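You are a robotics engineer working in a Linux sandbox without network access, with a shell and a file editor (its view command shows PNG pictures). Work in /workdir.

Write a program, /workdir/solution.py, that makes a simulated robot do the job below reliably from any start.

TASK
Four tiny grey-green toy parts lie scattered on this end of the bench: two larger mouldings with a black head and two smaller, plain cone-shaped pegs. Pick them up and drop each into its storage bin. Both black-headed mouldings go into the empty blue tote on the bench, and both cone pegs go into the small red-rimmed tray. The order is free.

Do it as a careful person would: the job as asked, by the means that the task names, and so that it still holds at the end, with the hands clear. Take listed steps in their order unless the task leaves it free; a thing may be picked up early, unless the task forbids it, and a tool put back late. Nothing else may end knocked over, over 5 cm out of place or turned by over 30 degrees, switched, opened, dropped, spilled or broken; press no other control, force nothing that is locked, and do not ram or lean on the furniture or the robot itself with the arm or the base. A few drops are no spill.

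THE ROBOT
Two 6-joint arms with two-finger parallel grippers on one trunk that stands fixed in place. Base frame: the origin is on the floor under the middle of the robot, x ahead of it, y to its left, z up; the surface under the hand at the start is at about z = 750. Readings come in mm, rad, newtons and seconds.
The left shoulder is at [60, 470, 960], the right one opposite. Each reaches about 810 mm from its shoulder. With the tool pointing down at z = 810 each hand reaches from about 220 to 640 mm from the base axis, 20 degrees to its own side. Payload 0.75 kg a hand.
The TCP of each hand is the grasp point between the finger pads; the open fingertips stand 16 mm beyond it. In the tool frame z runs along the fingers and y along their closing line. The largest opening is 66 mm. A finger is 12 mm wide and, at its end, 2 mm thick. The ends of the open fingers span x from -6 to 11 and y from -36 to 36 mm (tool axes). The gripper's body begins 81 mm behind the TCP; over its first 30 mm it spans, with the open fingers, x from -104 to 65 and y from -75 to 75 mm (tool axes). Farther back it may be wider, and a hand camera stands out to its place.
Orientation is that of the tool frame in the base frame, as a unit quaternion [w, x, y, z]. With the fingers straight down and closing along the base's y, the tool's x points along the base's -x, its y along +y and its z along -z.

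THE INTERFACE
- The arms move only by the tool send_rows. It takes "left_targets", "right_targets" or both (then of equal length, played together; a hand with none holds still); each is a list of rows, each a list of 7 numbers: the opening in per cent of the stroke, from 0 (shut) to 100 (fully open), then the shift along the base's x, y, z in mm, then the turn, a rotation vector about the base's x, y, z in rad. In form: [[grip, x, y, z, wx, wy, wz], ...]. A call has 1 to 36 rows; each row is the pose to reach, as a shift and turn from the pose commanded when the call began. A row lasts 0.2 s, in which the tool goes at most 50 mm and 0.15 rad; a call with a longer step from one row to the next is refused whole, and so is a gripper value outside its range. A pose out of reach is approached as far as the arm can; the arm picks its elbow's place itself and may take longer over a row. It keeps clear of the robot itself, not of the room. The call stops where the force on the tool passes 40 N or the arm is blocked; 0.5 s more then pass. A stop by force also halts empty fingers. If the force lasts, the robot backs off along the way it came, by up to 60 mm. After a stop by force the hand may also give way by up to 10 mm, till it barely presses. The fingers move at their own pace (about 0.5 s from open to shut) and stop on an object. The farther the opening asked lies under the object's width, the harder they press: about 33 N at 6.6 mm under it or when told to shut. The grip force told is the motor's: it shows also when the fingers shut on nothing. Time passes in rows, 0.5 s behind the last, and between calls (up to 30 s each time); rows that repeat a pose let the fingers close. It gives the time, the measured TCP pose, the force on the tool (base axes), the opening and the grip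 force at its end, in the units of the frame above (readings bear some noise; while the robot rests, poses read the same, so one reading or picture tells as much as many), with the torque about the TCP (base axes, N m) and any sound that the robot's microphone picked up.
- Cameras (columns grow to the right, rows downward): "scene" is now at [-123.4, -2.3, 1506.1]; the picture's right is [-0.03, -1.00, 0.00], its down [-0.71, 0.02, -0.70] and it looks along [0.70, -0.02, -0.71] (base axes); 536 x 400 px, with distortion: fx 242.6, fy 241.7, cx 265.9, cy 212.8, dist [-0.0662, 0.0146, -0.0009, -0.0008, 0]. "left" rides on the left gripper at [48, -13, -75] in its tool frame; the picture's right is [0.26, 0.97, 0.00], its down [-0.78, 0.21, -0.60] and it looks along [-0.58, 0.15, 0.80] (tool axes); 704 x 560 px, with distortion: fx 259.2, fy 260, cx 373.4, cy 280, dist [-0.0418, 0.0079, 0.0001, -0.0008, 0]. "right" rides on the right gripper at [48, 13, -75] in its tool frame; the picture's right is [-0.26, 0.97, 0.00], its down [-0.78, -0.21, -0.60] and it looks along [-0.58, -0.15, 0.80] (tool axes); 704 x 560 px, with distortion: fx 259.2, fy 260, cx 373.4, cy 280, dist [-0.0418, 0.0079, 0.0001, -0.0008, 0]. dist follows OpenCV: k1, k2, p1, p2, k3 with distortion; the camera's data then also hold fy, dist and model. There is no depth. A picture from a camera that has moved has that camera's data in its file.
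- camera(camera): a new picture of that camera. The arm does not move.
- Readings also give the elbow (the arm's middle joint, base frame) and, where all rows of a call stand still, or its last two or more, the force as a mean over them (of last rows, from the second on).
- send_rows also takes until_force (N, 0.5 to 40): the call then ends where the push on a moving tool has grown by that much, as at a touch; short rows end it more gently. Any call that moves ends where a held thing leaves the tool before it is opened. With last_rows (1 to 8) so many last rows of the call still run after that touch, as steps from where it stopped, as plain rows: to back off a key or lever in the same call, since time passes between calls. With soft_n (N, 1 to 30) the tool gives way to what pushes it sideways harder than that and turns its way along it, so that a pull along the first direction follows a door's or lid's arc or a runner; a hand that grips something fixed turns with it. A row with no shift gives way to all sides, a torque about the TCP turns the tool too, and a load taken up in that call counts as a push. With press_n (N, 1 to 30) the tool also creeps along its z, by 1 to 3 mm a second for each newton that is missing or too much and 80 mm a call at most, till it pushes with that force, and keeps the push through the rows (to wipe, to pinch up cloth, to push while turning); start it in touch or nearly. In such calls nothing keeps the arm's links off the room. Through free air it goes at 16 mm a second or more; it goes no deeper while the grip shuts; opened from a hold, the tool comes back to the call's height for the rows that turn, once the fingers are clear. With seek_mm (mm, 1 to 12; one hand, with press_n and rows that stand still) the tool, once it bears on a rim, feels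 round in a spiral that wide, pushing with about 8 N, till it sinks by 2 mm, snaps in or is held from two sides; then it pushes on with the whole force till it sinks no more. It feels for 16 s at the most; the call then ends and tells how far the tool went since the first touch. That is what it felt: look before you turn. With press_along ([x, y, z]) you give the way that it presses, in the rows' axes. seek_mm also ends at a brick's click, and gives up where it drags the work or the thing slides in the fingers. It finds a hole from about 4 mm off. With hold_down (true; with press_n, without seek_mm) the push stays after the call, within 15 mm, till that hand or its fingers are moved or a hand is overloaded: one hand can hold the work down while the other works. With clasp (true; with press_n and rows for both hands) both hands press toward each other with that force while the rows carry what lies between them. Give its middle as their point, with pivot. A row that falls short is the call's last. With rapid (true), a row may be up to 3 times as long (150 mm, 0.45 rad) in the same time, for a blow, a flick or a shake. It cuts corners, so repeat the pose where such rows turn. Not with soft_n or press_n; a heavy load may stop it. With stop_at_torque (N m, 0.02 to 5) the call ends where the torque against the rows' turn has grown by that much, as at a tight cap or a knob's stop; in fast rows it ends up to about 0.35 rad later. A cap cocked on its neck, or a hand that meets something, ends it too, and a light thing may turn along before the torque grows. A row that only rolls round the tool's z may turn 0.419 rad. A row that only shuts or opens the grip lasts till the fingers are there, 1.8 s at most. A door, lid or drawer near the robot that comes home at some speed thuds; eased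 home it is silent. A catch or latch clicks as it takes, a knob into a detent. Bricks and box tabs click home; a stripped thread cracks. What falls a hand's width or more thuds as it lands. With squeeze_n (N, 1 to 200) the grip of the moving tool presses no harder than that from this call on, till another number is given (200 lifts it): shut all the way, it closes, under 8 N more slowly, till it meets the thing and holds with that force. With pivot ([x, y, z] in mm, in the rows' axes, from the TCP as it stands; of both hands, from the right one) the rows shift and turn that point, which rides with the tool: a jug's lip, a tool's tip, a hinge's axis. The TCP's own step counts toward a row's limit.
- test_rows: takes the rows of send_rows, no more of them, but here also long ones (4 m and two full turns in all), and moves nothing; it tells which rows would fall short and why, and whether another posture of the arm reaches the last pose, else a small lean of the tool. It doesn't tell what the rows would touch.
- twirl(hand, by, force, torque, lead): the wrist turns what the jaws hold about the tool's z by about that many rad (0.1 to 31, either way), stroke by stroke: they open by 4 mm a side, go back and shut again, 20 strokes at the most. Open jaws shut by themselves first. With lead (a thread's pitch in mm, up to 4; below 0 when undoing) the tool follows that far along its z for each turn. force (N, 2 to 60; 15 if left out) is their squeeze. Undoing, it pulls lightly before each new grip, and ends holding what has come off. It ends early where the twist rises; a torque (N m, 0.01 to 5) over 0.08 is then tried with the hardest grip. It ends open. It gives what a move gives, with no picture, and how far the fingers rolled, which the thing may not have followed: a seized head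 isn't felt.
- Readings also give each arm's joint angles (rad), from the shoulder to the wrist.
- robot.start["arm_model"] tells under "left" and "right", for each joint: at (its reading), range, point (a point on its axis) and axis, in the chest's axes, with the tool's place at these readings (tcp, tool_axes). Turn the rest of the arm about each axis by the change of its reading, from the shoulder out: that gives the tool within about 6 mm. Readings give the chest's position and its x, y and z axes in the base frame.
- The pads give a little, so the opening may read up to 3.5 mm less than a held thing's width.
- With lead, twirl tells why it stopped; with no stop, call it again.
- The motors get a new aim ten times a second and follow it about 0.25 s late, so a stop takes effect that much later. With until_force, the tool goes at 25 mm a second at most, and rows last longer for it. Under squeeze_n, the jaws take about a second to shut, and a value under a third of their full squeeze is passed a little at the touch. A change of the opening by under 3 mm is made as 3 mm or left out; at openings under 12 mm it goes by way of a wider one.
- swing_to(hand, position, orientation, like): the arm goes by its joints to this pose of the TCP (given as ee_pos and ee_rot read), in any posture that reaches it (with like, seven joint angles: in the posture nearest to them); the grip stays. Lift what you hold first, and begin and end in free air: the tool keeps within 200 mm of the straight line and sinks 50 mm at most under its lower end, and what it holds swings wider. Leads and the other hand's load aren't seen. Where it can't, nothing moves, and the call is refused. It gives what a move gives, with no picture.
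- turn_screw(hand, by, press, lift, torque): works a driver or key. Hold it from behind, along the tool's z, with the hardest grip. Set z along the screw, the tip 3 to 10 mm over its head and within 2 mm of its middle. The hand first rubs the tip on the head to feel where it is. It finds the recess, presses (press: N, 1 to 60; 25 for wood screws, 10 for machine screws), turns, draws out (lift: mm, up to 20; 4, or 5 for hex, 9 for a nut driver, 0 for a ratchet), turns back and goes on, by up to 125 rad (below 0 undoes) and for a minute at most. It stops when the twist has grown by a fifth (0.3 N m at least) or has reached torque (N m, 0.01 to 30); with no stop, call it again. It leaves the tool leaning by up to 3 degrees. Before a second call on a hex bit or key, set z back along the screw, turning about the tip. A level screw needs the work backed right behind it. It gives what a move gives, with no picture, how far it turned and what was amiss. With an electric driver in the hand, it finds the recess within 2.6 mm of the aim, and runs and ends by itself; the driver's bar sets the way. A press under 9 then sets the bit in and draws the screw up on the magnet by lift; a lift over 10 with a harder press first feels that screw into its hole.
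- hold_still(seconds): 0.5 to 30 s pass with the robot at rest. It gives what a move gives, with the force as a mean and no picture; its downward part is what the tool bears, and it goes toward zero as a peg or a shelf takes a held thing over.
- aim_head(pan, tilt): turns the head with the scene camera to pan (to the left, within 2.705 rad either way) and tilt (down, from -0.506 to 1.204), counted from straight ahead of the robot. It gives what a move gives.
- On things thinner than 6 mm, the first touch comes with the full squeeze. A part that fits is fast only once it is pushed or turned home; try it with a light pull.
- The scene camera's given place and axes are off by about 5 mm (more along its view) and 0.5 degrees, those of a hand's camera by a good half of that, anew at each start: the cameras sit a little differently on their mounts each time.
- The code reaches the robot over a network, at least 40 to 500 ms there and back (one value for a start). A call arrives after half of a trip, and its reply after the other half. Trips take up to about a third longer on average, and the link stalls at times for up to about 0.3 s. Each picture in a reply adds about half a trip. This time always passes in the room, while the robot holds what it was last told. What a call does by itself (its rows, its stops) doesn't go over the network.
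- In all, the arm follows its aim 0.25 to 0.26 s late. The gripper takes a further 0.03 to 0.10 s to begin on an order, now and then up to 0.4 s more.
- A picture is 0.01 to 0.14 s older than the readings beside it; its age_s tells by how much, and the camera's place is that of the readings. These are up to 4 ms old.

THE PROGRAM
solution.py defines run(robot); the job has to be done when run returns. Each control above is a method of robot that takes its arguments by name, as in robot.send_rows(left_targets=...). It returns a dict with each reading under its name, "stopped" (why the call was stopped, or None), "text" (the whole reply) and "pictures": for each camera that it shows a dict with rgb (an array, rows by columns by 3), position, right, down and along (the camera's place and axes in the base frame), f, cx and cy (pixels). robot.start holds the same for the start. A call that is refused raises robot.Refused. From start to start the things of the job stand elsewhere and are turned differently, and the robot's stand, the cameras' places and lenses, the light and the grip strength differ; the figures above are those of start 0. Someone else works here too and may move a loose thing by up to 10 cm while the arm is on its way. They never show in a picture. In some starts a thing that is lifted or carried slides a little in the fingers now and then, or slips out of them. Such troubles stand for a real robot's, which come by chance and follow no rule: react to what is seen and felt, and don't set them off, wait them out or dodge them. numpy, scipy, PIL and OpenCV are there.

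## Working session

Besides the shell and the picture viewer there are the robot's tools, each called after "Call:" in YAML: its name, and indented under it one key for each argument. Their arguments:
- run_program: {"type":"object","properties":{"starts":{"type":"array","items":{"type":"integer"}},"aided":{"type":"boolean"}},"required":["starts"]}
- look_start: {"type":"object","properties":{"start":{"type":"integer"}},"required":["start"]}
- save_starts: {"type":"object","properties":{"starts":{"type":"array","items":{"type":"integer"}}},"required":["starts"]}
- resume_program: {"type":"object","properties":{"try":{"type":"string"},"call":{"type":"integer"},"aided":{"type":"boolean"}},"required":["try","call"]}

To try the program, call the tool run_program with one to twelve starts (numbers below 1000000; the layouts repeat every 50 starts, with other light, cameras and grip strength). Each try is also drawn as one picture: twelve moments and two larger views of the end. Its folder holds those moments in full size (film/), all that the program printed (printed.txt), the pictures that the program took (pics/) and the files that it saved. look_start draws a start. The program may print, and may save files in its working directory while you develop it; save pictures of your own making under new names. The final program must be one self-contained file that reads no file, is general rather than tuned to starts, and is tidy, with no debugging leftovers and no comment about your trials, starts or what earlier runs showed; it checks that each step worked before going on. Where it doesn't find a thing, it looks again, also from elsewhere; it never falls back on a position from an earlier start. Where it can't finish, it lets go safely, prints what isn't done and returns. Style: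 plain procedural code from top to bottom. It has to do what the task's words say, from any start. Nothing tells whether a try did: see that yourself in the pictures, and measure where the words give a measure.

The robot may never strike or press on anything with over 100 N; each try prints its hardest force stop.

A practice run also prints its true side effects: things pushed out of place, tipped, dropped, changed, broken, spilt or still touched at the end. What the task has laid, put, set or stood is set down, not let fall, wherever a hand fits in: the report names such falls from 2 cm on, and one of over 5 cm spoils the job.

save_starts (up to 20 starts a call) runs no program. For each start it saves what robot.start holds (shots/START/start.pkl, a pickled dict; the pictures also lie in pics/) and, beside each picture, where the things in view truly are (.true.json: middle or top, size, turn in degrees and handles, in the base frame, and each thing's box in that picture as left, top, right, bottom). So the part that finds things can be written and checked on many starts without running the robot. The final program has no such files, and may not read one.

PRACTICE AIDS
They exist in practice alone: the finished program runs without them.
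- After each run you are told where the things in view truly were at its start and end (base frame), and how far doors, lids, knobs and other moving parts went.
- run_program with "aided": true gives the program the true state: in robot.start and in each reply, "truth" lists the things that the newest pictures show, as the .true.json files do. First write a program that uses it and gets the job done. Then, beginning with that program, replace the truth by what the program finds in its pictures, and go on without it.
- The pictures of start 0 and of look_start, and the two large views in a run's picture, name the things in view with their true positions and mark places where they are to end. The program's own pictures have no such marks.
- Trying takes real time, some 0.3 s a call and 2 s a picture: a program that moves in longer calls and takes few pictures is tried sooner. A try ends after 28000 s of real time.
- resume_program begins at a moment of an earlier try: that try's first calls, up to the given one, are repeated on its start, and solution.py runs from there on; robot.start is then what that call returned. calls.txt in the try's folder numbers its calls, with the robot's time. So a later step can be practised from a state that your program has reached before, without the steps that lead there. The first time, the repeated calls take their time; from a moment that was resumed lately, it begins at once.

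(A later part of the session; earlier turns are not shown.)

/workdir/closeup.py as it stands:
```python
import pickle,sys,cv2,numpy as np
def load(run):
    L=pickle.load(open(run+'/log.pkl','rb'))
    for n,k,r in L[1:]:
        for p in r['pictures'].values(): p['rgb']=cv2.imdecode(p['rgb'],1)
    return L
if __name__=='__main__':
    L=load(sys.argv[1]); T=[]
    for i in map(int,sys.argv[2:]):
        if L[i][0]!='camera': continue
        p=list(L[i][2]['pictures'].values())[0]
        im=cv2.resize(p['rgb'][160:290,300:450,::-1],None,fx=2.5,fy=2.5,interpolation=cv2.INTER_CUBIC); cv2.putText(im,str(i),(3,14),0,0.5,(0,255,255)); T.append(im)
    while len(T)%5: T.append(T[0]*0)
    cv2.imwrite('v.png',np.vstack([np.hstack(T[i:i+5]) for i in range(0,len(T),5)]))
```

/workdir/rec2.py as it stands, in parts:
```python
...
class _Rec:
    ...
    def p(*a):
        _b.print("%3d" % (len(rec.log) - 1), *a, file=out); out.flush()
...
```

Call:
run_program:
  starts: [61,63,69,73,84,88]

```text
start 61: the program ran to its end; ended at 441 s after 241 calls; force stops 0; side effects: none; picture: runs/019_start61/film.png
truly, at the start (base frame, mm): black-headed moulding middle [403.0, 98.0, 757.0], turned -7.0 degrees; empty blue tote middle [526.0, -79.0, 786.0], turned -90.0 degrees; black-headed moulding middle [310.0, -60.0, 757.0], turned -88.0 degrees; cone peg middle [323.0, 180.0, 755.0], turned -90.0 degrees; small red tray middle [501.0, 213.0, 763.0], turned -90.0 degrees; cone peg middle [308.0, 254.0, 755.0], turned -20.0 degrees; red stop button of the right fume booth middle [458.0, 548.0, 985.0], slid to -0.0 (shut 0.0, open 4.0); green start button of the right fume booth middle [458.0, 554.0, 898.0], slid to -0.0 (shut 0.0, open 4.0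); fan speed knob of the right fume booth middle [455.0, 548.0, 820.0], turned to 0.0 degrees (shut 0.0, open 120.0)
truly, at the end (base frame, mm): empty blue tote middle [526.0, -79.0, 786.0], turned -90.0 degrees; black-headed moulding middle [575.0, -92.0, 758.0], turned -172.0 degrees; cone peg middle [496.0, 175.0, 758.0], turned 7.0 degrees; small red tray middle [501.0, 212.0, 763.0], turned -90.0 degrees; cone peg middle [498.0, 221.0, 758.0], turned 5.0 degrees; fan speed knob of the right fume booth middle [455.0, 548.0, 820.0], turned to 0.0 degrees (shut 0.0, open 120.0)
truly, parts that move: red stop button of the right fume booth slides from 0 (shut) to 4 (open) mm: -0 at the start, -0 to -0 on the way, -0 at the end; green start button of the right fume booth slides from 0 (shut) to 4 (open) mm: -0 at the start, -0 to -0 on the way, -0 at the end; fan speed knob of the right fume booth turns from 0 (shut) to 120 (open) degrees: 0 at the start, 0 to 0 on the way, 0 at the end
Done: 2 of 2 mouldings seen in the tote.
Done: 2 of 2 pegs seen in the tray.

start 63: the program ran to its end; ended at 412 s after 253 calls; force stops 0; side effects: none; picture: runs/019_start63/film.png
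truly, at the start (base frame, mm): black-headed moulding middle [402.0, 85.0, 757.0], turned 34.0 degrees; empty blue tote middle [576.0, -79.0, 786.0], turned -90.0 degrees; black-headed moulding middle [427.0, -112.0, 757.0], turned -122.0 degrees; cone peg middle [373.0, 180.0, 755.0], turned -90.0 degrees; small red tray middle [551.0, 213.0, 763.0], turned -90.0 degrees; cone peg middle [358.0, 254.0, 755.0], turned -20.0 degrees; red stop button of the right fume booth middle [508.0, 548.0, 985.0], slid to -0.0 (shut 0.0, open 4.0); green start button of the right fume booth middle [508.0, 554.0, 898.0], slid to -0.0 (shut 0.0, open 4.0); fan speed knob of the right fume booth middle [505.0, 548.0, 820.0], turned to 0.0 degrees (shut 0.0, open 120.0)
truly, at the end (base frame, mm): empty blue tote middle [576.0, -79.0, 786.0], turned -90.0 degrees; black-headed moulding middle [617.0, -113.0, 759.0], turned -94.0 degrees; cone peg middle [557.0, 175.0, 757.0], turned -7.0 degrees; small red tray middle [551.0, 213.0, 763.0], turned -90.0 degrees; cone peg middle [553.0, 225.0, 758.0], turned -7.0 degrees; fan speed knob of the right fume booth middle [505.0, 548.0, 820.0], turned to 0.0 degrees (shut 0.0, open 120.0)
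truly, parts that move: red stop button of the right fume booth slides from 0 (shut) to 4 (open) mm: -0 at the start, -0 to -0 on the way, -0 at the end; green start button of the right fume booth slides from 0 (shut) to 4 (open) mm: -0 at the start, -0 to -0 on the way, -0 at the end; fan speed knob of the right fume booth turns from 0 (shut) to 120 (open) degrees: 0 at the start, 0 to 0 on the way, 0 at the end
Done: 2 of 2 mouldings seen in the tote.
Done: 2 of 2 pegs seen in the tray.

start 69: the program ran to its end; ended at 488 s after 343 calls; force stops 0; side effects: none; picture: runs/019_start69/film.png
truly, at the start (base frame, mm): black-headed moulding middle [252.0, 116.0, 757.0], turned 71.0 degrees; empty blue tote middle [476.0, -29.0, 786.0], turned -90.0 degrees; black-headed moulding middle [340.0, -70.0, 757.0], turned -94.0 degrees; cone peg middle [273.0, 230.0, 755.0], turned -90.0 degrees; small red tray middle [451.0, 262.0, 763.0], turned -90.0 degrees; cone peg middle [258.0, 304.0, 755.0], turned -20.0 degrees; red stop button of the right fume booth middle [408.0, 598.0, 985.0], slid to -0.0 (shut 0.0, open 4.0); green start button of the right fume booth middle [408.0, 604.0, 898.0], slid to -0.0 (shut 0.0, open 4.0); fan speed knob of the right fume booth middle [405.0, 598.0, 820.0], turned to 0.0 degrees (shut 0.0, open 120.0)
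truly, at the end (base frame, mm): black-headed moulding middle [459.0, 42.0, 762.0], turned -78.0 degrees; empty blue tote middle [476.0, -29.0, 786.0], turned -90.0 degrees; cone peg middle [458.0, 260.0, 757.0], turned -17.0 degrees; small red tray middle [451.0, 262.0, 763.0], turned -90.0 degrees; cone peg middle [438.0, 305.0, 763.0], turned 7.0 degrees; red stop button of the right fume booth middle [408.0, 598.0, 985.0], slid to -0.0 (shut 0.0, open 4.0); green start button of the right fume booth middle [408.0, 604.0, 898.0], slid to -0.0 (shut 0.0, open 4.0); fan speed knob of the right fume booth middle [405.0, 598.0, 820.0], turned to 0.0 degrees (shut 0.0, open 120.0)
truly, parts that move: red stop button of the right fume booth slides from 0 (shut) to 4 (open) mm: -0 at the start, -0 to -0 on the way, -0 at the end; green start button of the right fume booth slides from 0 (shut) to 4 (open) mm: -0 at the start, -0 to -0 on the way, -0 at the end; fan speed knob of the right fume booth turns from 0 (shut) to 120 (open) degrees: 0 at the start, 0 to 0 on the way, 0 at the end
Putting a peg away: stopped in row 4 (left hand): the held thing left the tool; the commanded pose is now the measured one
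Done: 2 of 2 mouldings seen in the tote.
Done: 2 of 2 pegs seen in the tray.

start 73: the program ran to its end; ended at 351 s after 229 calls; force stops 0; side effects: none; picture: runs/019_start73/film.png
truly, at the start (base frame, mm): black-headed moulding middle [439.0, -86.0, 757.0], turned -55.0 degrees; empty blue tote middle [576.0, -29.0, 786.0], turned -90.0 degrees; black-headed moulding middle [321.0, -13.0, 757.0], turned 85.0 degrees; cone peg middle [373.0, 230.0, 755.0], turned -90.0 degrees; small red tray middle [551.0, 262.0, 763.0], turned -90.0 degrees; cone peg middle [358.0, 304.0, 755.0], turned -20.0 degrees; red stop button of the right fume booth middle [508.0, 598.0, 985.0], slid to -0.0 (shut 0.0, open 4.0); green start button of the right fume booth middle [508.0, 604.0, 898.0], slid to -0.0 (shut 0.0, open 4.0); fan speed knob of the right fume booth middle [505.0, 598.0, 820.0], turned to 0.0 degrees (shut 0.0, open 120.0)
truly, at the end (base frame, mm): black-headed moulding middle [552.0, -72.0, 760.0], turned -73.0 degrees; empty blue tote middle [576.0, -29.0, 786.0], turned -90.0 degrees; cone peg middle [572.0, 233.0, 757.0], turned 10.0 degrees; small red tray middle [551.0, 262.0, 763.0], turned -90.0 degrees; cone peg middle [545.0, 282.0, 758.0], turned -3.0 degrees; green start button of the right fume booth middle [508.0, 604.0, 898.0], slid to -0.0 (shut 0.0, open 4.0); fan speed knob of the right fume booth middle [505.0, 598.0, 820.0], turned to 0.0 degrees (shut 0.0, open 120.0)
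truly, parts that move: red stop button of the right fume booth slides from 0 (shut) to 4 (open) mm: -0 at the start, -0 to -0 on the way, -0 at the end; green start button of the right fume booth slides from 0 (shut) to 4 (open) mm: -0 at the start, -0 to -0 on the way, -0 at the end; fan speed knob of the right fume booth turns from 0 (shut) to 120 (open) degrees: 0 at the start, 0 to 0 on the way, 0 at the end
Done: 2 of 2 mouldings seen in the tote.
Done: 2 of 2 pegs seen in the tray.

start 84: the program ran to its end; ended at 350 s after 245 calls; force stops 0; side effects: none; picture: runs/019_start84/film.png
truly, at the start (base frame, mm): black-headed moulding middle [392.0, 70.0, 757.0], turned 179.0 degrees; empty blue tote middle [526.0, -79.0, 786.0], turned -90.0 degrees; black-headed moulding middle [377.0, -36.0, 757.0], turned -82.0 degrees; cone peg middle [323.0, 180.0, 755.0], turned -90.0 degrees; small red tray middle [501.0, 212.0, 763.0], turned -90.0 degrees; cone peg middle [308.0, 254.0, 755.0], turned -20.0 degrees; red stop button of the right fume booth middle [458.0, 548.0, 985.0], slid to -0.0 (shut 0.0, open 4.0); green start button of the right fume booth middle [458.0, 554.0, 898.0], slid to -0.0 (shut 0.0, open 4.0); fan speed knob of the right fume booth middle [455.0, 548.0, 820.0], turned to 0.0 degrees (shut 0.0, open 120.0)
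truly, at the end (base frame, mm): empty blue tote middle [526.0, -79.0, 786.0], turned -90.0 degrees; black-headed moulding middle [566.0, -91.0, 759.0], turned -84.0 degrees; cone peg middle [501.0, 174.0, 758.0], turned 8.0 degrees; small red tray middle [501.0, 212.0, 763.0], turned -90.0 degrees; cone peg middle [505.0, 226.0, 758.0], turned -13.0 degrees; fan speed knob of the right fume booth middle [455.0, 548.0, 820.0], turned to 0.0 degrees (shut 0.0, open 120.0)
truly, parts that move: red stop button of the right fume booth slides from 0 (shut) to 4 (open) mm: -0 at the start, -0 to -0 on the way, -0 at the end; green start button of the right fume booth slides from 0 (shut) to 4 (open) mm: -0 at the start, -0 to -0 on the way, -0 at the end; fan speed knob of the right fume booth turns from 0 (shut) to 120 (open) degrees: 0 at the start, 0 to 0 on the way, 0 at the end
Done: 2 of 2 mouldings seen in the tote.
Done: 2 of 2 pegs seen in the tray.

start 88: the program ran to its end; ended at 698 s after 570 calls; force stops 0; side effects: none; picture: runs/019_start88/film.png
truly, at the start (base frame, mm): black-headed moulding middle [346.0, 62.0, 757.0], turned -72.0 degrees; empty blue tote middle [576.0, -79.0, 786.0], turned -90.0 degrees; black-headed moulding middle [433.0, -41.0, 757.0], turned 140.0 degrees; cone peg middle [373.0, 180.0, 755.0], turned -90.0 degrees; small red tray middle [551.0, 212.0, 763.0], turned -90.0 degrees; cone peg middle [358.0, 254.0, 755.0], turned -20.0 degrees; red stop button of the right fume booth middle [508.0, 548.0, 985.0], slid to -0.0 (shut 0.0, open 4.0); green start button of the right fume booth middle [508.0, 554.0, 898.0], slid to -0.0 (shut 0.0, open 4.0); fan speed knob of the right fume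 booth middle [505.0, 548.0, 820.0], turned to 0.0 degrees (shut 0.0, open 120.0)
truly, at the end (base frame, mm): empty blue tote middle [576.0, -79.0, 786.0], turned -90.0 degrees; small red tray middle [551.0, 212.0, 763.0], turned -90.0 degrees; cone peg middle [581.0, 229.0, 757.0], turned -51.0 degrees; green start button of the right fume booth middle [508.0, 554.0, 898.0], slid to -0.0 (shut 0.0, open 4.0); fan speed knob of the right fume booth middle [505.0, 548.0, 820.0], turned to 0.0 degrees (shut 0.0, open 120.0)
truly, parts that move: red stop button of the right fume booth slides from 0 (shut) to 4 (open) mm: -0 at the start, -0 to -0 on the way, -0 at the end; green start button of the right fume booth slides from 0 (shut) to 4 (open) mm: -0 at the start, -0 to -0 on the way, -0 at the end; fan speed knob of the right fume booth turns from 0 (shut) to 120 (open) degrees: 0 at the start, 0 to 0 on the way, 0 at the end
Putting a moulding away: the fingers get no hold of it
Done: 2 of 2 mouldings seen in the tote.
Done: 2 of 2 pegs seen in the tray.
```

```bash
cd /workdir; grep -v "blob\|joints\|   step\|   bin\|   touch\|   arm\|mount" runs/019_start88/trace.txt | cut -c1-110 | head -130
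```

```text
 22 PART peg [357.2 258.6] 70 lead -0.10 
 22 PART peg [373.9 185.3] 5 lead -0.10 
 22 PART moulding [437.7 -44.9] 140 lead 0.08 
 22 PART moulding [353.   60.9] 285 lead 0.08 
 24 FETCH peg [357.2 258.6] left
 30 grip [357.4 258.9 753. ] [-20.   0.  -3.] cost 0.0 room 41
 48 between True -0.7 -0.5 z 753.8
 57 narrowed 17.8
 58 shut 11.8 want 13.1 -1.33
 59 risen 11.8 764.0129592567744
 66 grip [359.  263.1 753. ] [-20.   0.   0.] cost 0.0 room 40
 84 between True -0.4 1.0 z 753.4
 85 shut 5.2 want 5.1 2.1
 86 risen 5.2 760.0306167824003
 87 end [548.8 210.9 756. ] [-9.1 -8.  -0. ] cost 0.5 room 20
 94 release [547.2 211.2 761.7] aim 762.8 5.2 5.02
 98 FETCH peg [373.9 185.3] left
104 grip [374.1 185.9 753. ] [-90.   0.  -3.] cost 0.0 room 28
123 between True -0.2 -0.1 z 754.2
131 narrowed 19.2
132 shut 13.3 want 13.1 1.04
133 risen 13.3 760.2988834211442
134 end [550.  194.7 756. ] [-9.1 -8.   0. ] cost 1.0 room 20
142 release [547.3 196.4 759.8] aim 762.8 13.3 3.08
149 FETCH moulding [353.   60.9] right
154 grip [353.   61.6 753. ] [100. -30.   0.] cost 1.5 room 37
174 between False -0.9 -1.0 z 758.8
181 grip [350.3  61.4 753. ] [105. -30.   0.] cost 1.7 room 35
206 between False -0.7 -0.6 z 758.5
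214 grip [347.6  59.8 753. ] [105. -30.   0.] cost 2.0 room 24
219 grip [348.   60.5 753. ] [105. -30.   0.] cost 1.6 room 31
239 between False -0.8 0.1 z 758.9
247 grip [346.   59.2 753. ] [105. -30.   0.] cost 1.7 room 24
252 grip [346.2  59.7 753. ] [105. -30.   0.] cost 1.6 room 31
265 grip [346.5  59.9 753. ] [105. -30.   0.] cost 1.6 room 32
279 grip [346.4  59.5 753. ] [105. -30.   0.] cost 1.7 room 25
284 grip [346.5  60.3 753. ] [105. -30.   0.] cost 1.6 room 30
302 between False -0.2 2.4 z 758.2
303 !! Putting a moulding away: the fingers get no hold of it
303 FETCH moulding [437.7 -44.9] right
313 grip [438.3 -46.7 753. ] [-25. -22.  -0.] cost 2.4 room 23
334 between True -0.6 -1.3 z 755.0
335 shut 11.8 want 12.8 1.73
336 risen 11.8 755.1885077137415
337 end [ 549.2 -162.8  772. ] [ 0.3 -8.   0. ] cost 5.6 room 18
345 release [ 547.6 -160.9  780. ] aim 778.8 11.8 5.36
373 PART peg [582.9 236.2] 40 lead -0.18 stored
373 PART peg [552.1 198.1] 80 lead -0.17 stored
373 PART moulding [350.4  55.4] 280 lead 0.09 
373 FETCH moulding [350.4  55.4] right
380 grip [347.2  57.1 753. ] [105. -30.   0.] cost 1.5 room 33
404 between False -0.4 -1.3 z 756.9
412 grip [347.1  57.7 753. ] [105. -30.   0.] cost 1.7 room 25
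417 grip [347.8  57.3 753. ] [105. -30.   0.] cost 1.5 room 30
438 between False -0.1 -0.1 z 757.0
445 grip [346.4  57.5 753. ] [105. -30.   0.] cost 1.7 room 25
450 grip [347.   57.3 753. ] [100. -30.   0.] cost 1.5 room 37
472 between True -1.2 -1.5 z 757.0
473 shut 12.6 want 12.6 1.57
474 risen 12.6 756.8277207691572
475 end [ 547.2 -170.3  772. ] [-0.1 -8.   0. ] cost 5.3 room 18
481 end [ 624.6 -127.5  756. ] [  0.7 -38.    0. ] cost 5.3 room 13
486 end [ 543.8 -146.3  772. ] [ 1.8 -8.   0. ] cost 6.4 room 18
490 end [ 624.5 -127.1  756. ] [  0.7 -38.    0. ] cost 5.6 room 12
494 end [ 544.  -146.7  772. ] [ 1.8 -8.   0. ] cost 6.3 room 18
501 release [ 541.6 -147.   777.4] aim 778.8 12.6 3.25
529 PART peg [582.8 235.6] 40 lead -0.18 stored
529 PART peg [551.6 197.6] 85 lead -0.17 stored
529 PART moulding [ 538.3 -147.3] 140 lead 0.06 stored
569 PART peg [582.6 236.1] 40 lead -0.19 stored
569 PART peg [551. 198.] 85 lead -0.18 stored
569 PART moulding [ 552.8 -161. ] 20 lead 0.03 stored
569 PART moulding [ 536.9 -147.2] 140 lead 0.07 stored
570 !! Done: 2 of 2 mouldings seen in the tote.
570 !! Done: 2 of 2 pegs seen in the tray.
570 cpu 73
```

View /workdir/runs/019_start88/film.png

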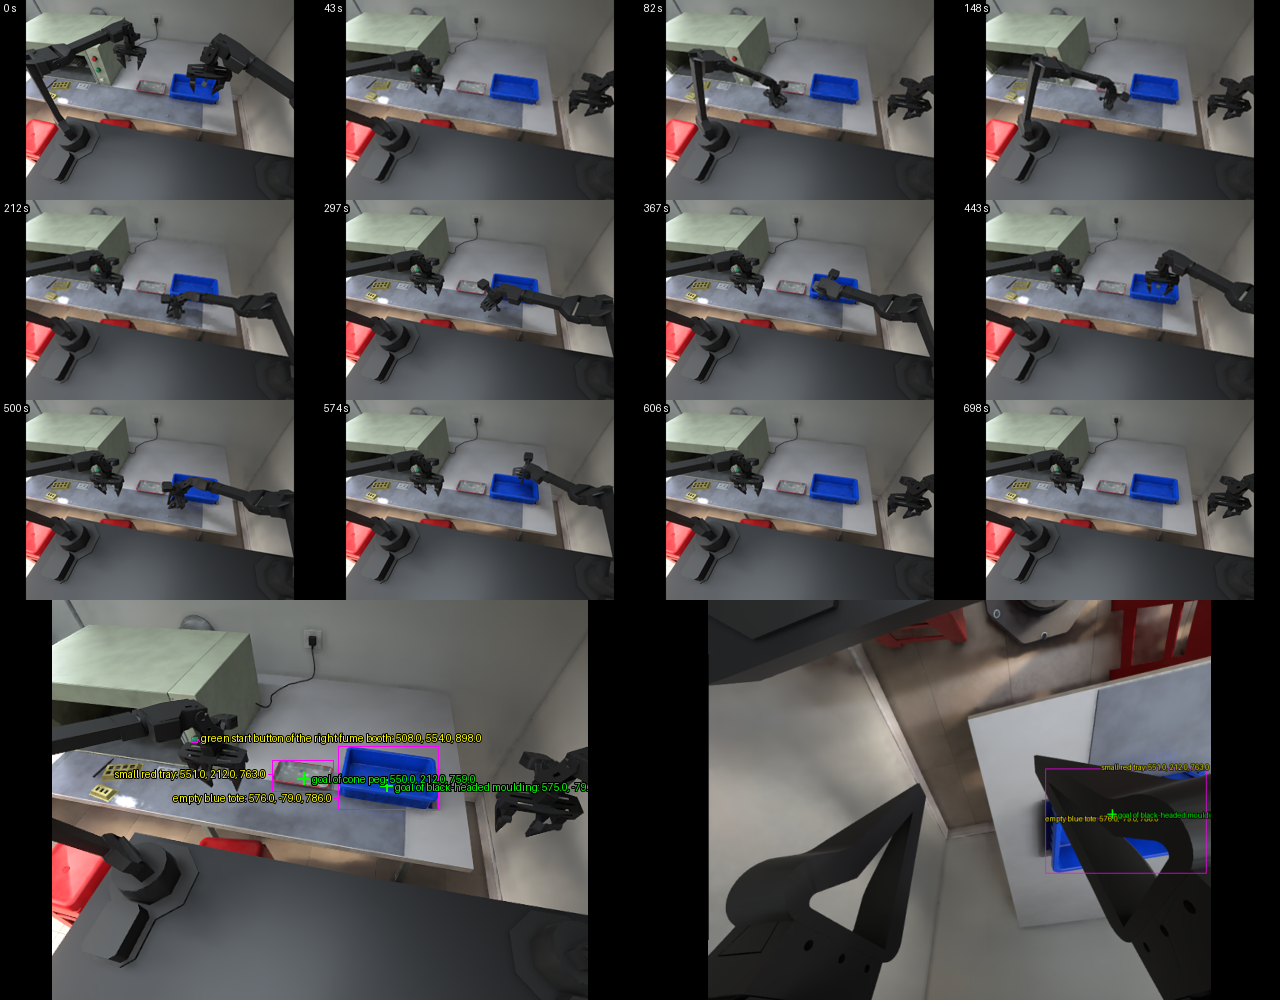

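```bash
cd /workdir && awk '($1>=154 && $1<=174)||($1>=250&&$1<=266)||($1>=475&&$1<=502)' runs/019_start88/trace.txt | grep -v "   step" | cut -c1-130; python3 closeup.py runs/019_start88 160 162 174 206 239 258 302 404 438 472
```

```text
154 grip [353.   61.6 753. ] [100. -30.   0.] cost 1.5 room 37
156    blob [353.4  58.1] d 145 m 0.95 280 p 0.86 275 s 0.80 120
156 joints right [ 0.   0.2  0.1 -2.2 -0.6 -0.1] 6 0.09
158    blob [353.2  58.3] d 123 m 0.91 285 p 0.85 230 s 0.80 100
158 joints right [ 0.   0.2  0.1 -2.1 -0.6 -0.1] 7 0.1
160    blob [351.4  57.5] d 111 m 0.82 285 p 0.86 230 s 0.72 110
160 joints right [-0.   0.2  0.1 -2.  -0.5  0.3] 8 0.23
173    touch [ -0.8  -1.2 758.8] 1.72
174    blob [351.1  59. ] d 105 m 0.72 290 p 0.80 220 s 0.62 110
174    blob [350.9  59.3] d 106 m 0.73 290 p 0.80 215 s 0.62 110
174 between False -0.9 -1.0 z 758.8
251    bin tote [581.4 -77.8   0.2] from [567.3 -95.6  -1.3] wrong 0.00 n 2574
251    bin tote [573.3 -97.5  -1.8] from [567.3 -95.6  -1.3] wrong 0.01 n 914
251    bin tray [556.2 213.8   0.1] from [555.8 206.6   0.2] wrong 0.00 n 157
251    bin tray [558.  204.3  -0.2] from [555.8 206.6   0.2] wrong 0.00 n 180
251    blob [347.1  56.3] d 173 m 0.96 285 p 0.84 265 s 0.76 125
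252 grip [346.2  59.7 753. ] [105. -30.   0.] cost 1.6 room 31
254    blob [347.4  56.6] d 143 m 0.96 280 p 0.84 270 s 0.77 130
254 joints right [ 0.   0.2  0.1 -1.8 -0.4  0.6] 18 0.22
256    blob [348.1  56.7] d 121 m 0.91 280 p 0.83 220 s 0.77 110
256 joints right [ 0.   0.2  0.1 -1.8 -0.4  0.5] 19 0.22
258    blob [349.8  59.7] d 112 m 0.77 235 p 0.79 35 s 0.60 110
264    bin tote [583.  -77.5  -0.4] from [573.3 -97.5  -1.8] wrong 0.00 n 2639
264    bin tote [574.3 -97.   -1.9] from [573.3 -97.5  -1.8] wrong 0.00 n 1750
264    bin tray [557.6 212.1  -0.4] from [558.  204.3  -0.2] wrong 0.01 n 158
264    bin tray [558.6 203.8  -0.3] from [558.  204.3  -0.2] wrong 0.01 n 132
264    blob [347.5  56.6] d 170 m 0.96 285 p 0.83 270 s 0.76 125
265 grip [346.5  59.9 753. ] [105. -30.   0.] cost 1.6 room 32
475 end [ 547.2 -170.3  772. ] [-0.1 -8.   0. ] cost 5.3 room 18
480    bin tote [583.7 -77.2  -0.6] from [572.9 -99.   -2.1] wrong 0.00 n 4701
480    bin tote [578.9 -83.9  -0.3] from [572.9 -99.   -2.1] wrong 0.00 n 13817
480    bin tray [556.7 213.2  -0.5] from [557.1 202.3  -0.3] wrong 0.00 n 171
481 end [ 624.6 -127.5  756. ] [  0.7 -38.    0. ] cost 5.3 room 13
485    bin tote [583.8 -75.4   0.1] from [578.9 -83.9  -0.3] wrong 0.00 n 4764
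485    bin tote [569.  -74.8  -1.7] from [578.9 -83.9  -0.3] wrong 0.00 n 15493
485    bin tray [556.7 212.9  -0.5] from [557.1 202.3  -0.3] wrong 0.00 n 168
486 end [ 543.8 -146.3  772. ] [ 1.8 -8.   0. ] cost 6.4 room 18
489    bin tote [582.1 -74.3  -0.3] from [569.  -74.8  -1.7] wrong 0.00 n 4672
489    bin tote [579.  -83.3  -0.7] from [569.  -74.8  -1.7] wrong 0.00 n 14151
489    bin tray [556.8 213.2  -0.5] from [557.1 202.3  -0.3] wrong 0.00 n 168
490 end [ 624.5 -127.1  756. ] [  0.7 -38.    0. ] cost 5.6 room 12
493    bin tote [583.7 -75.4  -0. ] from [579.  -83.3  -0.7] wrong 0.00 n 4819
493    bin tote [569.2 -75.3  -1.8] from [579.  -83.3  -0.7] wrong 0.00 n 15203
493    bin tray [556.7 213.1  -0.5] from [557.1 202.3  -0.3] wrong 0.00 n 168
494 end [ 544.  -146.7  772. ] [ 1.8 -8.   0. ] cost 6.3 room 18
498    bin tote [581.8 -74.5  -0.3] from [569.2 -75.3  -1.8] wrong 0.00 n 4618
498    bin tote [579.  -82.9  -0.5] from [569.2 -75.3  -1.8] wrong 0.00 n 14223
498    bin tray [556.8 213.2  -0.5] from [557.1 202.3  -0.3] wrong 0.00 n 168
501 release [ 541.6 -147.   777.4] aim 778.8 12.6 3.25
```

View /workdir/v.png

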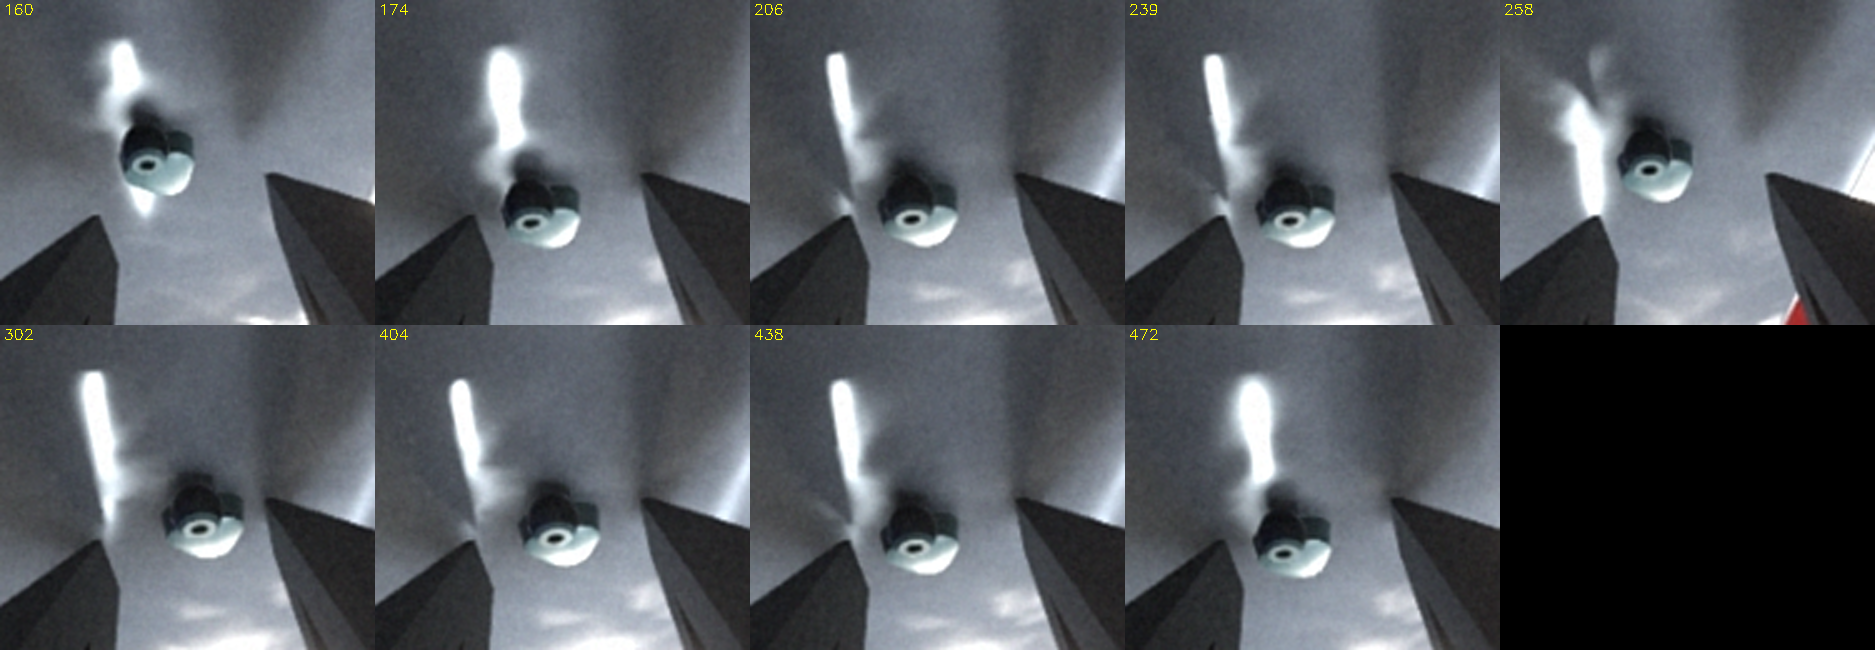

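```bash
cd /workdir && cat > brief.py <<'E'
import sys,re
for run in sys.argv[1:]:
    print('==',run); line=''; last=''
    for l in open(run+'/trace.txt'):
        w=l.split(); 
        if len(w)<2: continue
        k=w[1]
        if k=='blob':
            m=re.findall(r'[mps] (-?\d\.\d\d)',l); last=max(m) if (last=='' or w[0]!=lastn) else max(last,max(m)); lastn=w[0]
        elif k=='FETCH':
            if line: print(line)
            line='%s %s %s'%(w[0],w[2][0],w[-1][0].upper())
        elif k=='grip':
            e=re.findall(r'\[([^\]]*)\]',l); p=e[0].split(); a=e[1].split(); line+=' | (%.0f,%.0f) y%.0f l%.0f'%(float(p[0]),float(p[1]),float(a[0]),-float(a[1]))
        elif k=='between': line+=' b%s(%s) %s,%s z%s'%(w[2][0],last,w[3],w[4],w[6])
        elif k=='shut': line+=' shut %s/%s'%(w[2],w[4])
        elif k=='eased': line+=' e'+w[2]
        elif k=='risen': line+=' r'+w[2]
        elif k=='end': line+=' END'
        elif k=='release': e=re.findall(r'\[([^\]]*)\]',l)[0].split(); line+=' rel z%.0f w%s'%(float(e[2]),w[-2])
        elif k=='PART':
            if 'PART'+w[0] not in line:
                if line: print(line)
                line='PART'+w[0]
            e=re.findall(r'\[([^\]]*)\]',l)[0].split(); line+=' %s(%.0f,%.0f)%s%s'%(w[2][0],float(e[0]),float(e[1]),w[w.index('lead')+1],'*' if 'stored' in l else '')
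        elif k=='!!' and 'Done' not in l: line+=' !!'+' '.join(w[2:])[:70]
        elif 'sound' in l.lower() or 'Traceback' in l or 'Error' in l: line+=' '+l.strip()[:90]
    print(line)
E
python3 brief.py runs/019_start{61,63,69,73,84}
```

```text
== runs/019_start61
PART21 p(330,189)-0.09 p(313,262)-0.08 m(406,98)0.09 m(315,-62)0.09
23 p L | (313,263) y-20 l-0 bT(0.98) 1.8,0.5 z754.1 shut 13.0/13.1 r13.0 END rel z761 w13.0
69 p L | (331,189) y-90 l-0 bT(0.99) -0.7,-0.1 z754.3 shut 13.0/13.1 r13.0 END rel z760 w13.0
121 m R | (413,97) y20 l36 bT(0.96) 0.3,-1.3 z757.0 shut 11.0/13.4 r11.0 END rel z770 w11.0
167 m R | (317,-61) y90 l-0 bT(0.96) -2.0,-2.2 z754.6 shut 12.4/12.4 r12.6 END rel z764 w12.6
PART239 p(500,190)-0.14* p(501,236)-0.14* m(578,-90)0.12* m(503,-152)0.17*
== runs/019_start63
PART23 p(378,178)-0.09 p(364,253)-0.08 m(433,-122)0.11 m(411,78)0.12
25 p L | (363,252) y-20 l-0 bT(0.97) -2.3,-0.9 z755.3 shut 12.8/13.1 r12.8 END rel z762 w12.8
74 p L | (379,176) y-90 l-0 bT(0.98) 0.7,-1.0 z755.3 shut 12.8/13.1 r12.8 END rel z760 w12.8
130 m R | (420,79) y30 l36 bT(0.96) -1.5,-0.5 z757.7 shut 12.8/12.4 r12.4 END END rel z775 w12.4
179 m R | (432,-124) y-30 l22 bT(0.94) -0.6,1.4 z755.6 shut 16.8/16.5 r16.8 END rel z764 w16.8
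PART251 p(557,223)-0.18* p(561,173)-0.16* m(619,-126)0.15* m(528,-155)0.17*
== runs/019_start69
PART22 p(273,233)-0.11 p(258,308)-0.09 m(238,120)0.10 m(331,-61)0.10
25 p L | (257,308) y-20 l-0 bT(0.99) -0.5,0.2 z754.9 shut 12.9/13.1 r12.9 END !!Putting a peg away: stopped in row 4 (left hand): the held thing left 
61 p L | (275,233) y-90 l-0 bT(0.99) 0.0,-0.2 z755.3 shut 12.9/13.1 r12.9 END rel z760 w12.9
107 m L | (253,119) y60 l-0 | (252,118) y60 l-0 bT(0.94) -0.3,0.9 z754.7 shut 12.6/12.6 r12.6 END rel z780 w12.2
154 m R | (334,-62) y-5 l22 bT(0.95) -0.3,1.0 z754.4 shut 19.2/16.3 e16.6 r16.6 END END rel z768 w17.0
PART238 p(457,265)-0.18* p(281,482)-0.11 m(445,56)0.05* m(440,-85)0.17*
240 p L | (278,480) y40 l-0 bT(0.97) 0.3,0.2 z754.4 shut 11.1/13.1 r11.1 | (278,480) y40 l-0 bT(0.97) -0.9,0.1 z753.5 shut 5.2/5.1 r5.2 END rel z760 w5.2
PART341 p(438,310)-0.28* p(457,265)-0.18* m(444,57)0.05* m(438,-84)0.15*
== runs/019_start73
PART21 p(373,226)-0.10 p(358,300)-0.09 m(439,-89)0.09 m(320,-14)0.09
23 p L | (358,300) y-20 l-0 bT(0.98) -0.3,0.5 z755.1 shut 12.9/13.1 r12.9 END rel z762 w12.9
66 p L | (372,225) y-90 l-0 bT(0.99) -0.4,0.8 z754.8 shut 12.9/13.1 r12.9 END rel z764 w12.9
120 m R | (320,-14) y90 l-0 bT(0.93) 1.4,1.9 z756.7 shut 12.6/12.5 r12.6 END rel z785 w12.6
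163 m R | (442,-88) y20 l22 bT(0.97) 2.0,-0.8 z757.7 shut 17.1/15.9 r16.8 END rel z778 w16.8
PART227 p(570,225)-0.16* p(544,276)-0.16* m(558,-110)0.16* m(554,-75)0.16*
== runs/019_start84
PART22 p(307,256)-0.10 p(323,182)-0.09 m(388,68)0.10 m(371,-38)0.11
24 p L | (308,256) y-20 l-0 bT(0.98) -1.8,-0.8 z755.1 shut 13.1/13.1 r13.1 END rel z762 w13.1
69 p L | (323,182) y-90 l-0 bT(0.99) -0.4,2.0 z755.7 shut 13.2/13.1 r13.2 END rel z762 w13.2
123 m R | (392,70) y15 l36 bT(0.92) -0.3,0.6 z756.7 shut 19.3/13.4 e16.3 e12.5 r12.5 END rel z763 w12.5
173 m R | (375,-39) y5 l8 bT(0.97) 0.4,-1.5 z753.5 shut 16.9/16.5 r17.0 END rel z764 w17.0
PART243 p(500,232)-0.19* p(496,179)-0.16* m(533,-153)0.11* m(561,-96)0.16*
```

```bash
cd /workdir && cat tr.py; python3 tr.py runs/019_start69 50 62 left | cut -c1-200; cat runs/019_start69/calls.txt | sed -n 52,62p | cut -c1-200
```

```text
import pickle,sys,numpy as np
np.set_printoptions(precision=1,suppress=True,linewidth=200)
L=pickle.load(open(sys.argv[1]+'/log.pkl','rb')); a,b=int(sys.argv[2]),int(sys.argv[3]); name=sys.argv[4]
for i in range(a,b+1):
    n,k,r=L[i]
    if n=='test_rows': continue
    rows=k.get(name+'_targets')
    ps=[(t['name'][0],t['centre'],t['yaw'],t['tilt']) for t in r.get('truth',[]) if 'peg' in t['name'] or 'mould' in t['name']]
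    print(i,n[:4],r.get('clock'),len(rows) if rows else '',np.array(rows[-1]) if rows else '',r.get(name+'_ee_pos'),'w',r.get(name+'_grip_width'),r.get(name+'_finger_force'),'F',r.get(name+'_contact_force'),r.get('stopped') and 'STOP',r.get('sound',''),ps)
50 send 74.0 3 [26.7  0.   0.   0.   0.   0.   0. ] [260.3, 305.0, 770.9] w 17.8 0.0 F [-1.5, -0.7, -1.0] None  []
51 send 75.3 3 [26.7 -0.  -0.  -2.  -0.   0.   0. ] [260.7, 304.9, 770.8] w 17.8 0.1 F [-2.3, 1.6, 6.5] None  []
52 send 76.5 3 [26.7 -0.4  0.1 -2.   0.   0.  -0. ] [261.2, 304.5, 770.3] w 17.8 0.2 F [-1.9, 1.6, 6.9] None  []
53 send 77.7 3 [26.7 -0.9  0.4 -2.   0.   0.  -0. ] [261.4, 304.4, 770.0] w 18.1 1.0 F [-3.8, 5.2, 14.8] None  []
54 send 78.9 3 [26.7  0.   0.   1.5  0.   0.   0. ] [261.4, 304.4, 770.0] w 18.1 0.7 F [-3.4, 5.4, 8.5] None  []
55 send 80.2 3 [26.7  0.   0.   1.5  0.   0.   0. ] [261.3, 304.4, 770.1] w 17.8 0.3 F [-2.6, 3.4, 3.4] None  []
56 send 81.4 3 [26.7  0.   0.   1.5  0.   0.   0. ] [260.9, 304.7, 770.1] w 17.8 0.0 F [-0.4, 1.6, 0.6] None  []
57 send 82.8 3 [17.1  0.   0.   0.   0.   0.   0. ] [260.0, 304.8, 770.2] w 12.9 4.0 F [4.5, -2.1, -0.1] None  []
58 send 84.4 5 [17.1  0.   0.1 18.   0.  -0.  -0. ] [255.7, 307.6, 781.9] w 12.9 3.5 F [1.7, 1.1, -11.5] None  []
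60 send 87.0 6 [17.1  0.   0.3 45.2  0.  -0.   0. ] [255.9, 307.4, 823.9] w 11.8 0.2 F [-0.1, -0.8, 1.9] STOP  []
61 send 88.2 3 [42.4  0.   0.   0.   0.   0.   0. ] [255.9, 307.4, 823.9] w 27.8 0.0 F [0.2, 0.1, -0.6] None  []
52 76.5 s send_rows
53 77.7 s send_rows
54 78.9 s send_rows
55 80.2 s send_rows
56 81.4 s send_rows
57 82.8 s send_rows
58 84.4 s send_rows
59 85.1 s test_rows
60 87.0 s send_rows
61 88.2 s send_rows
62 89.4 s test_rows
```

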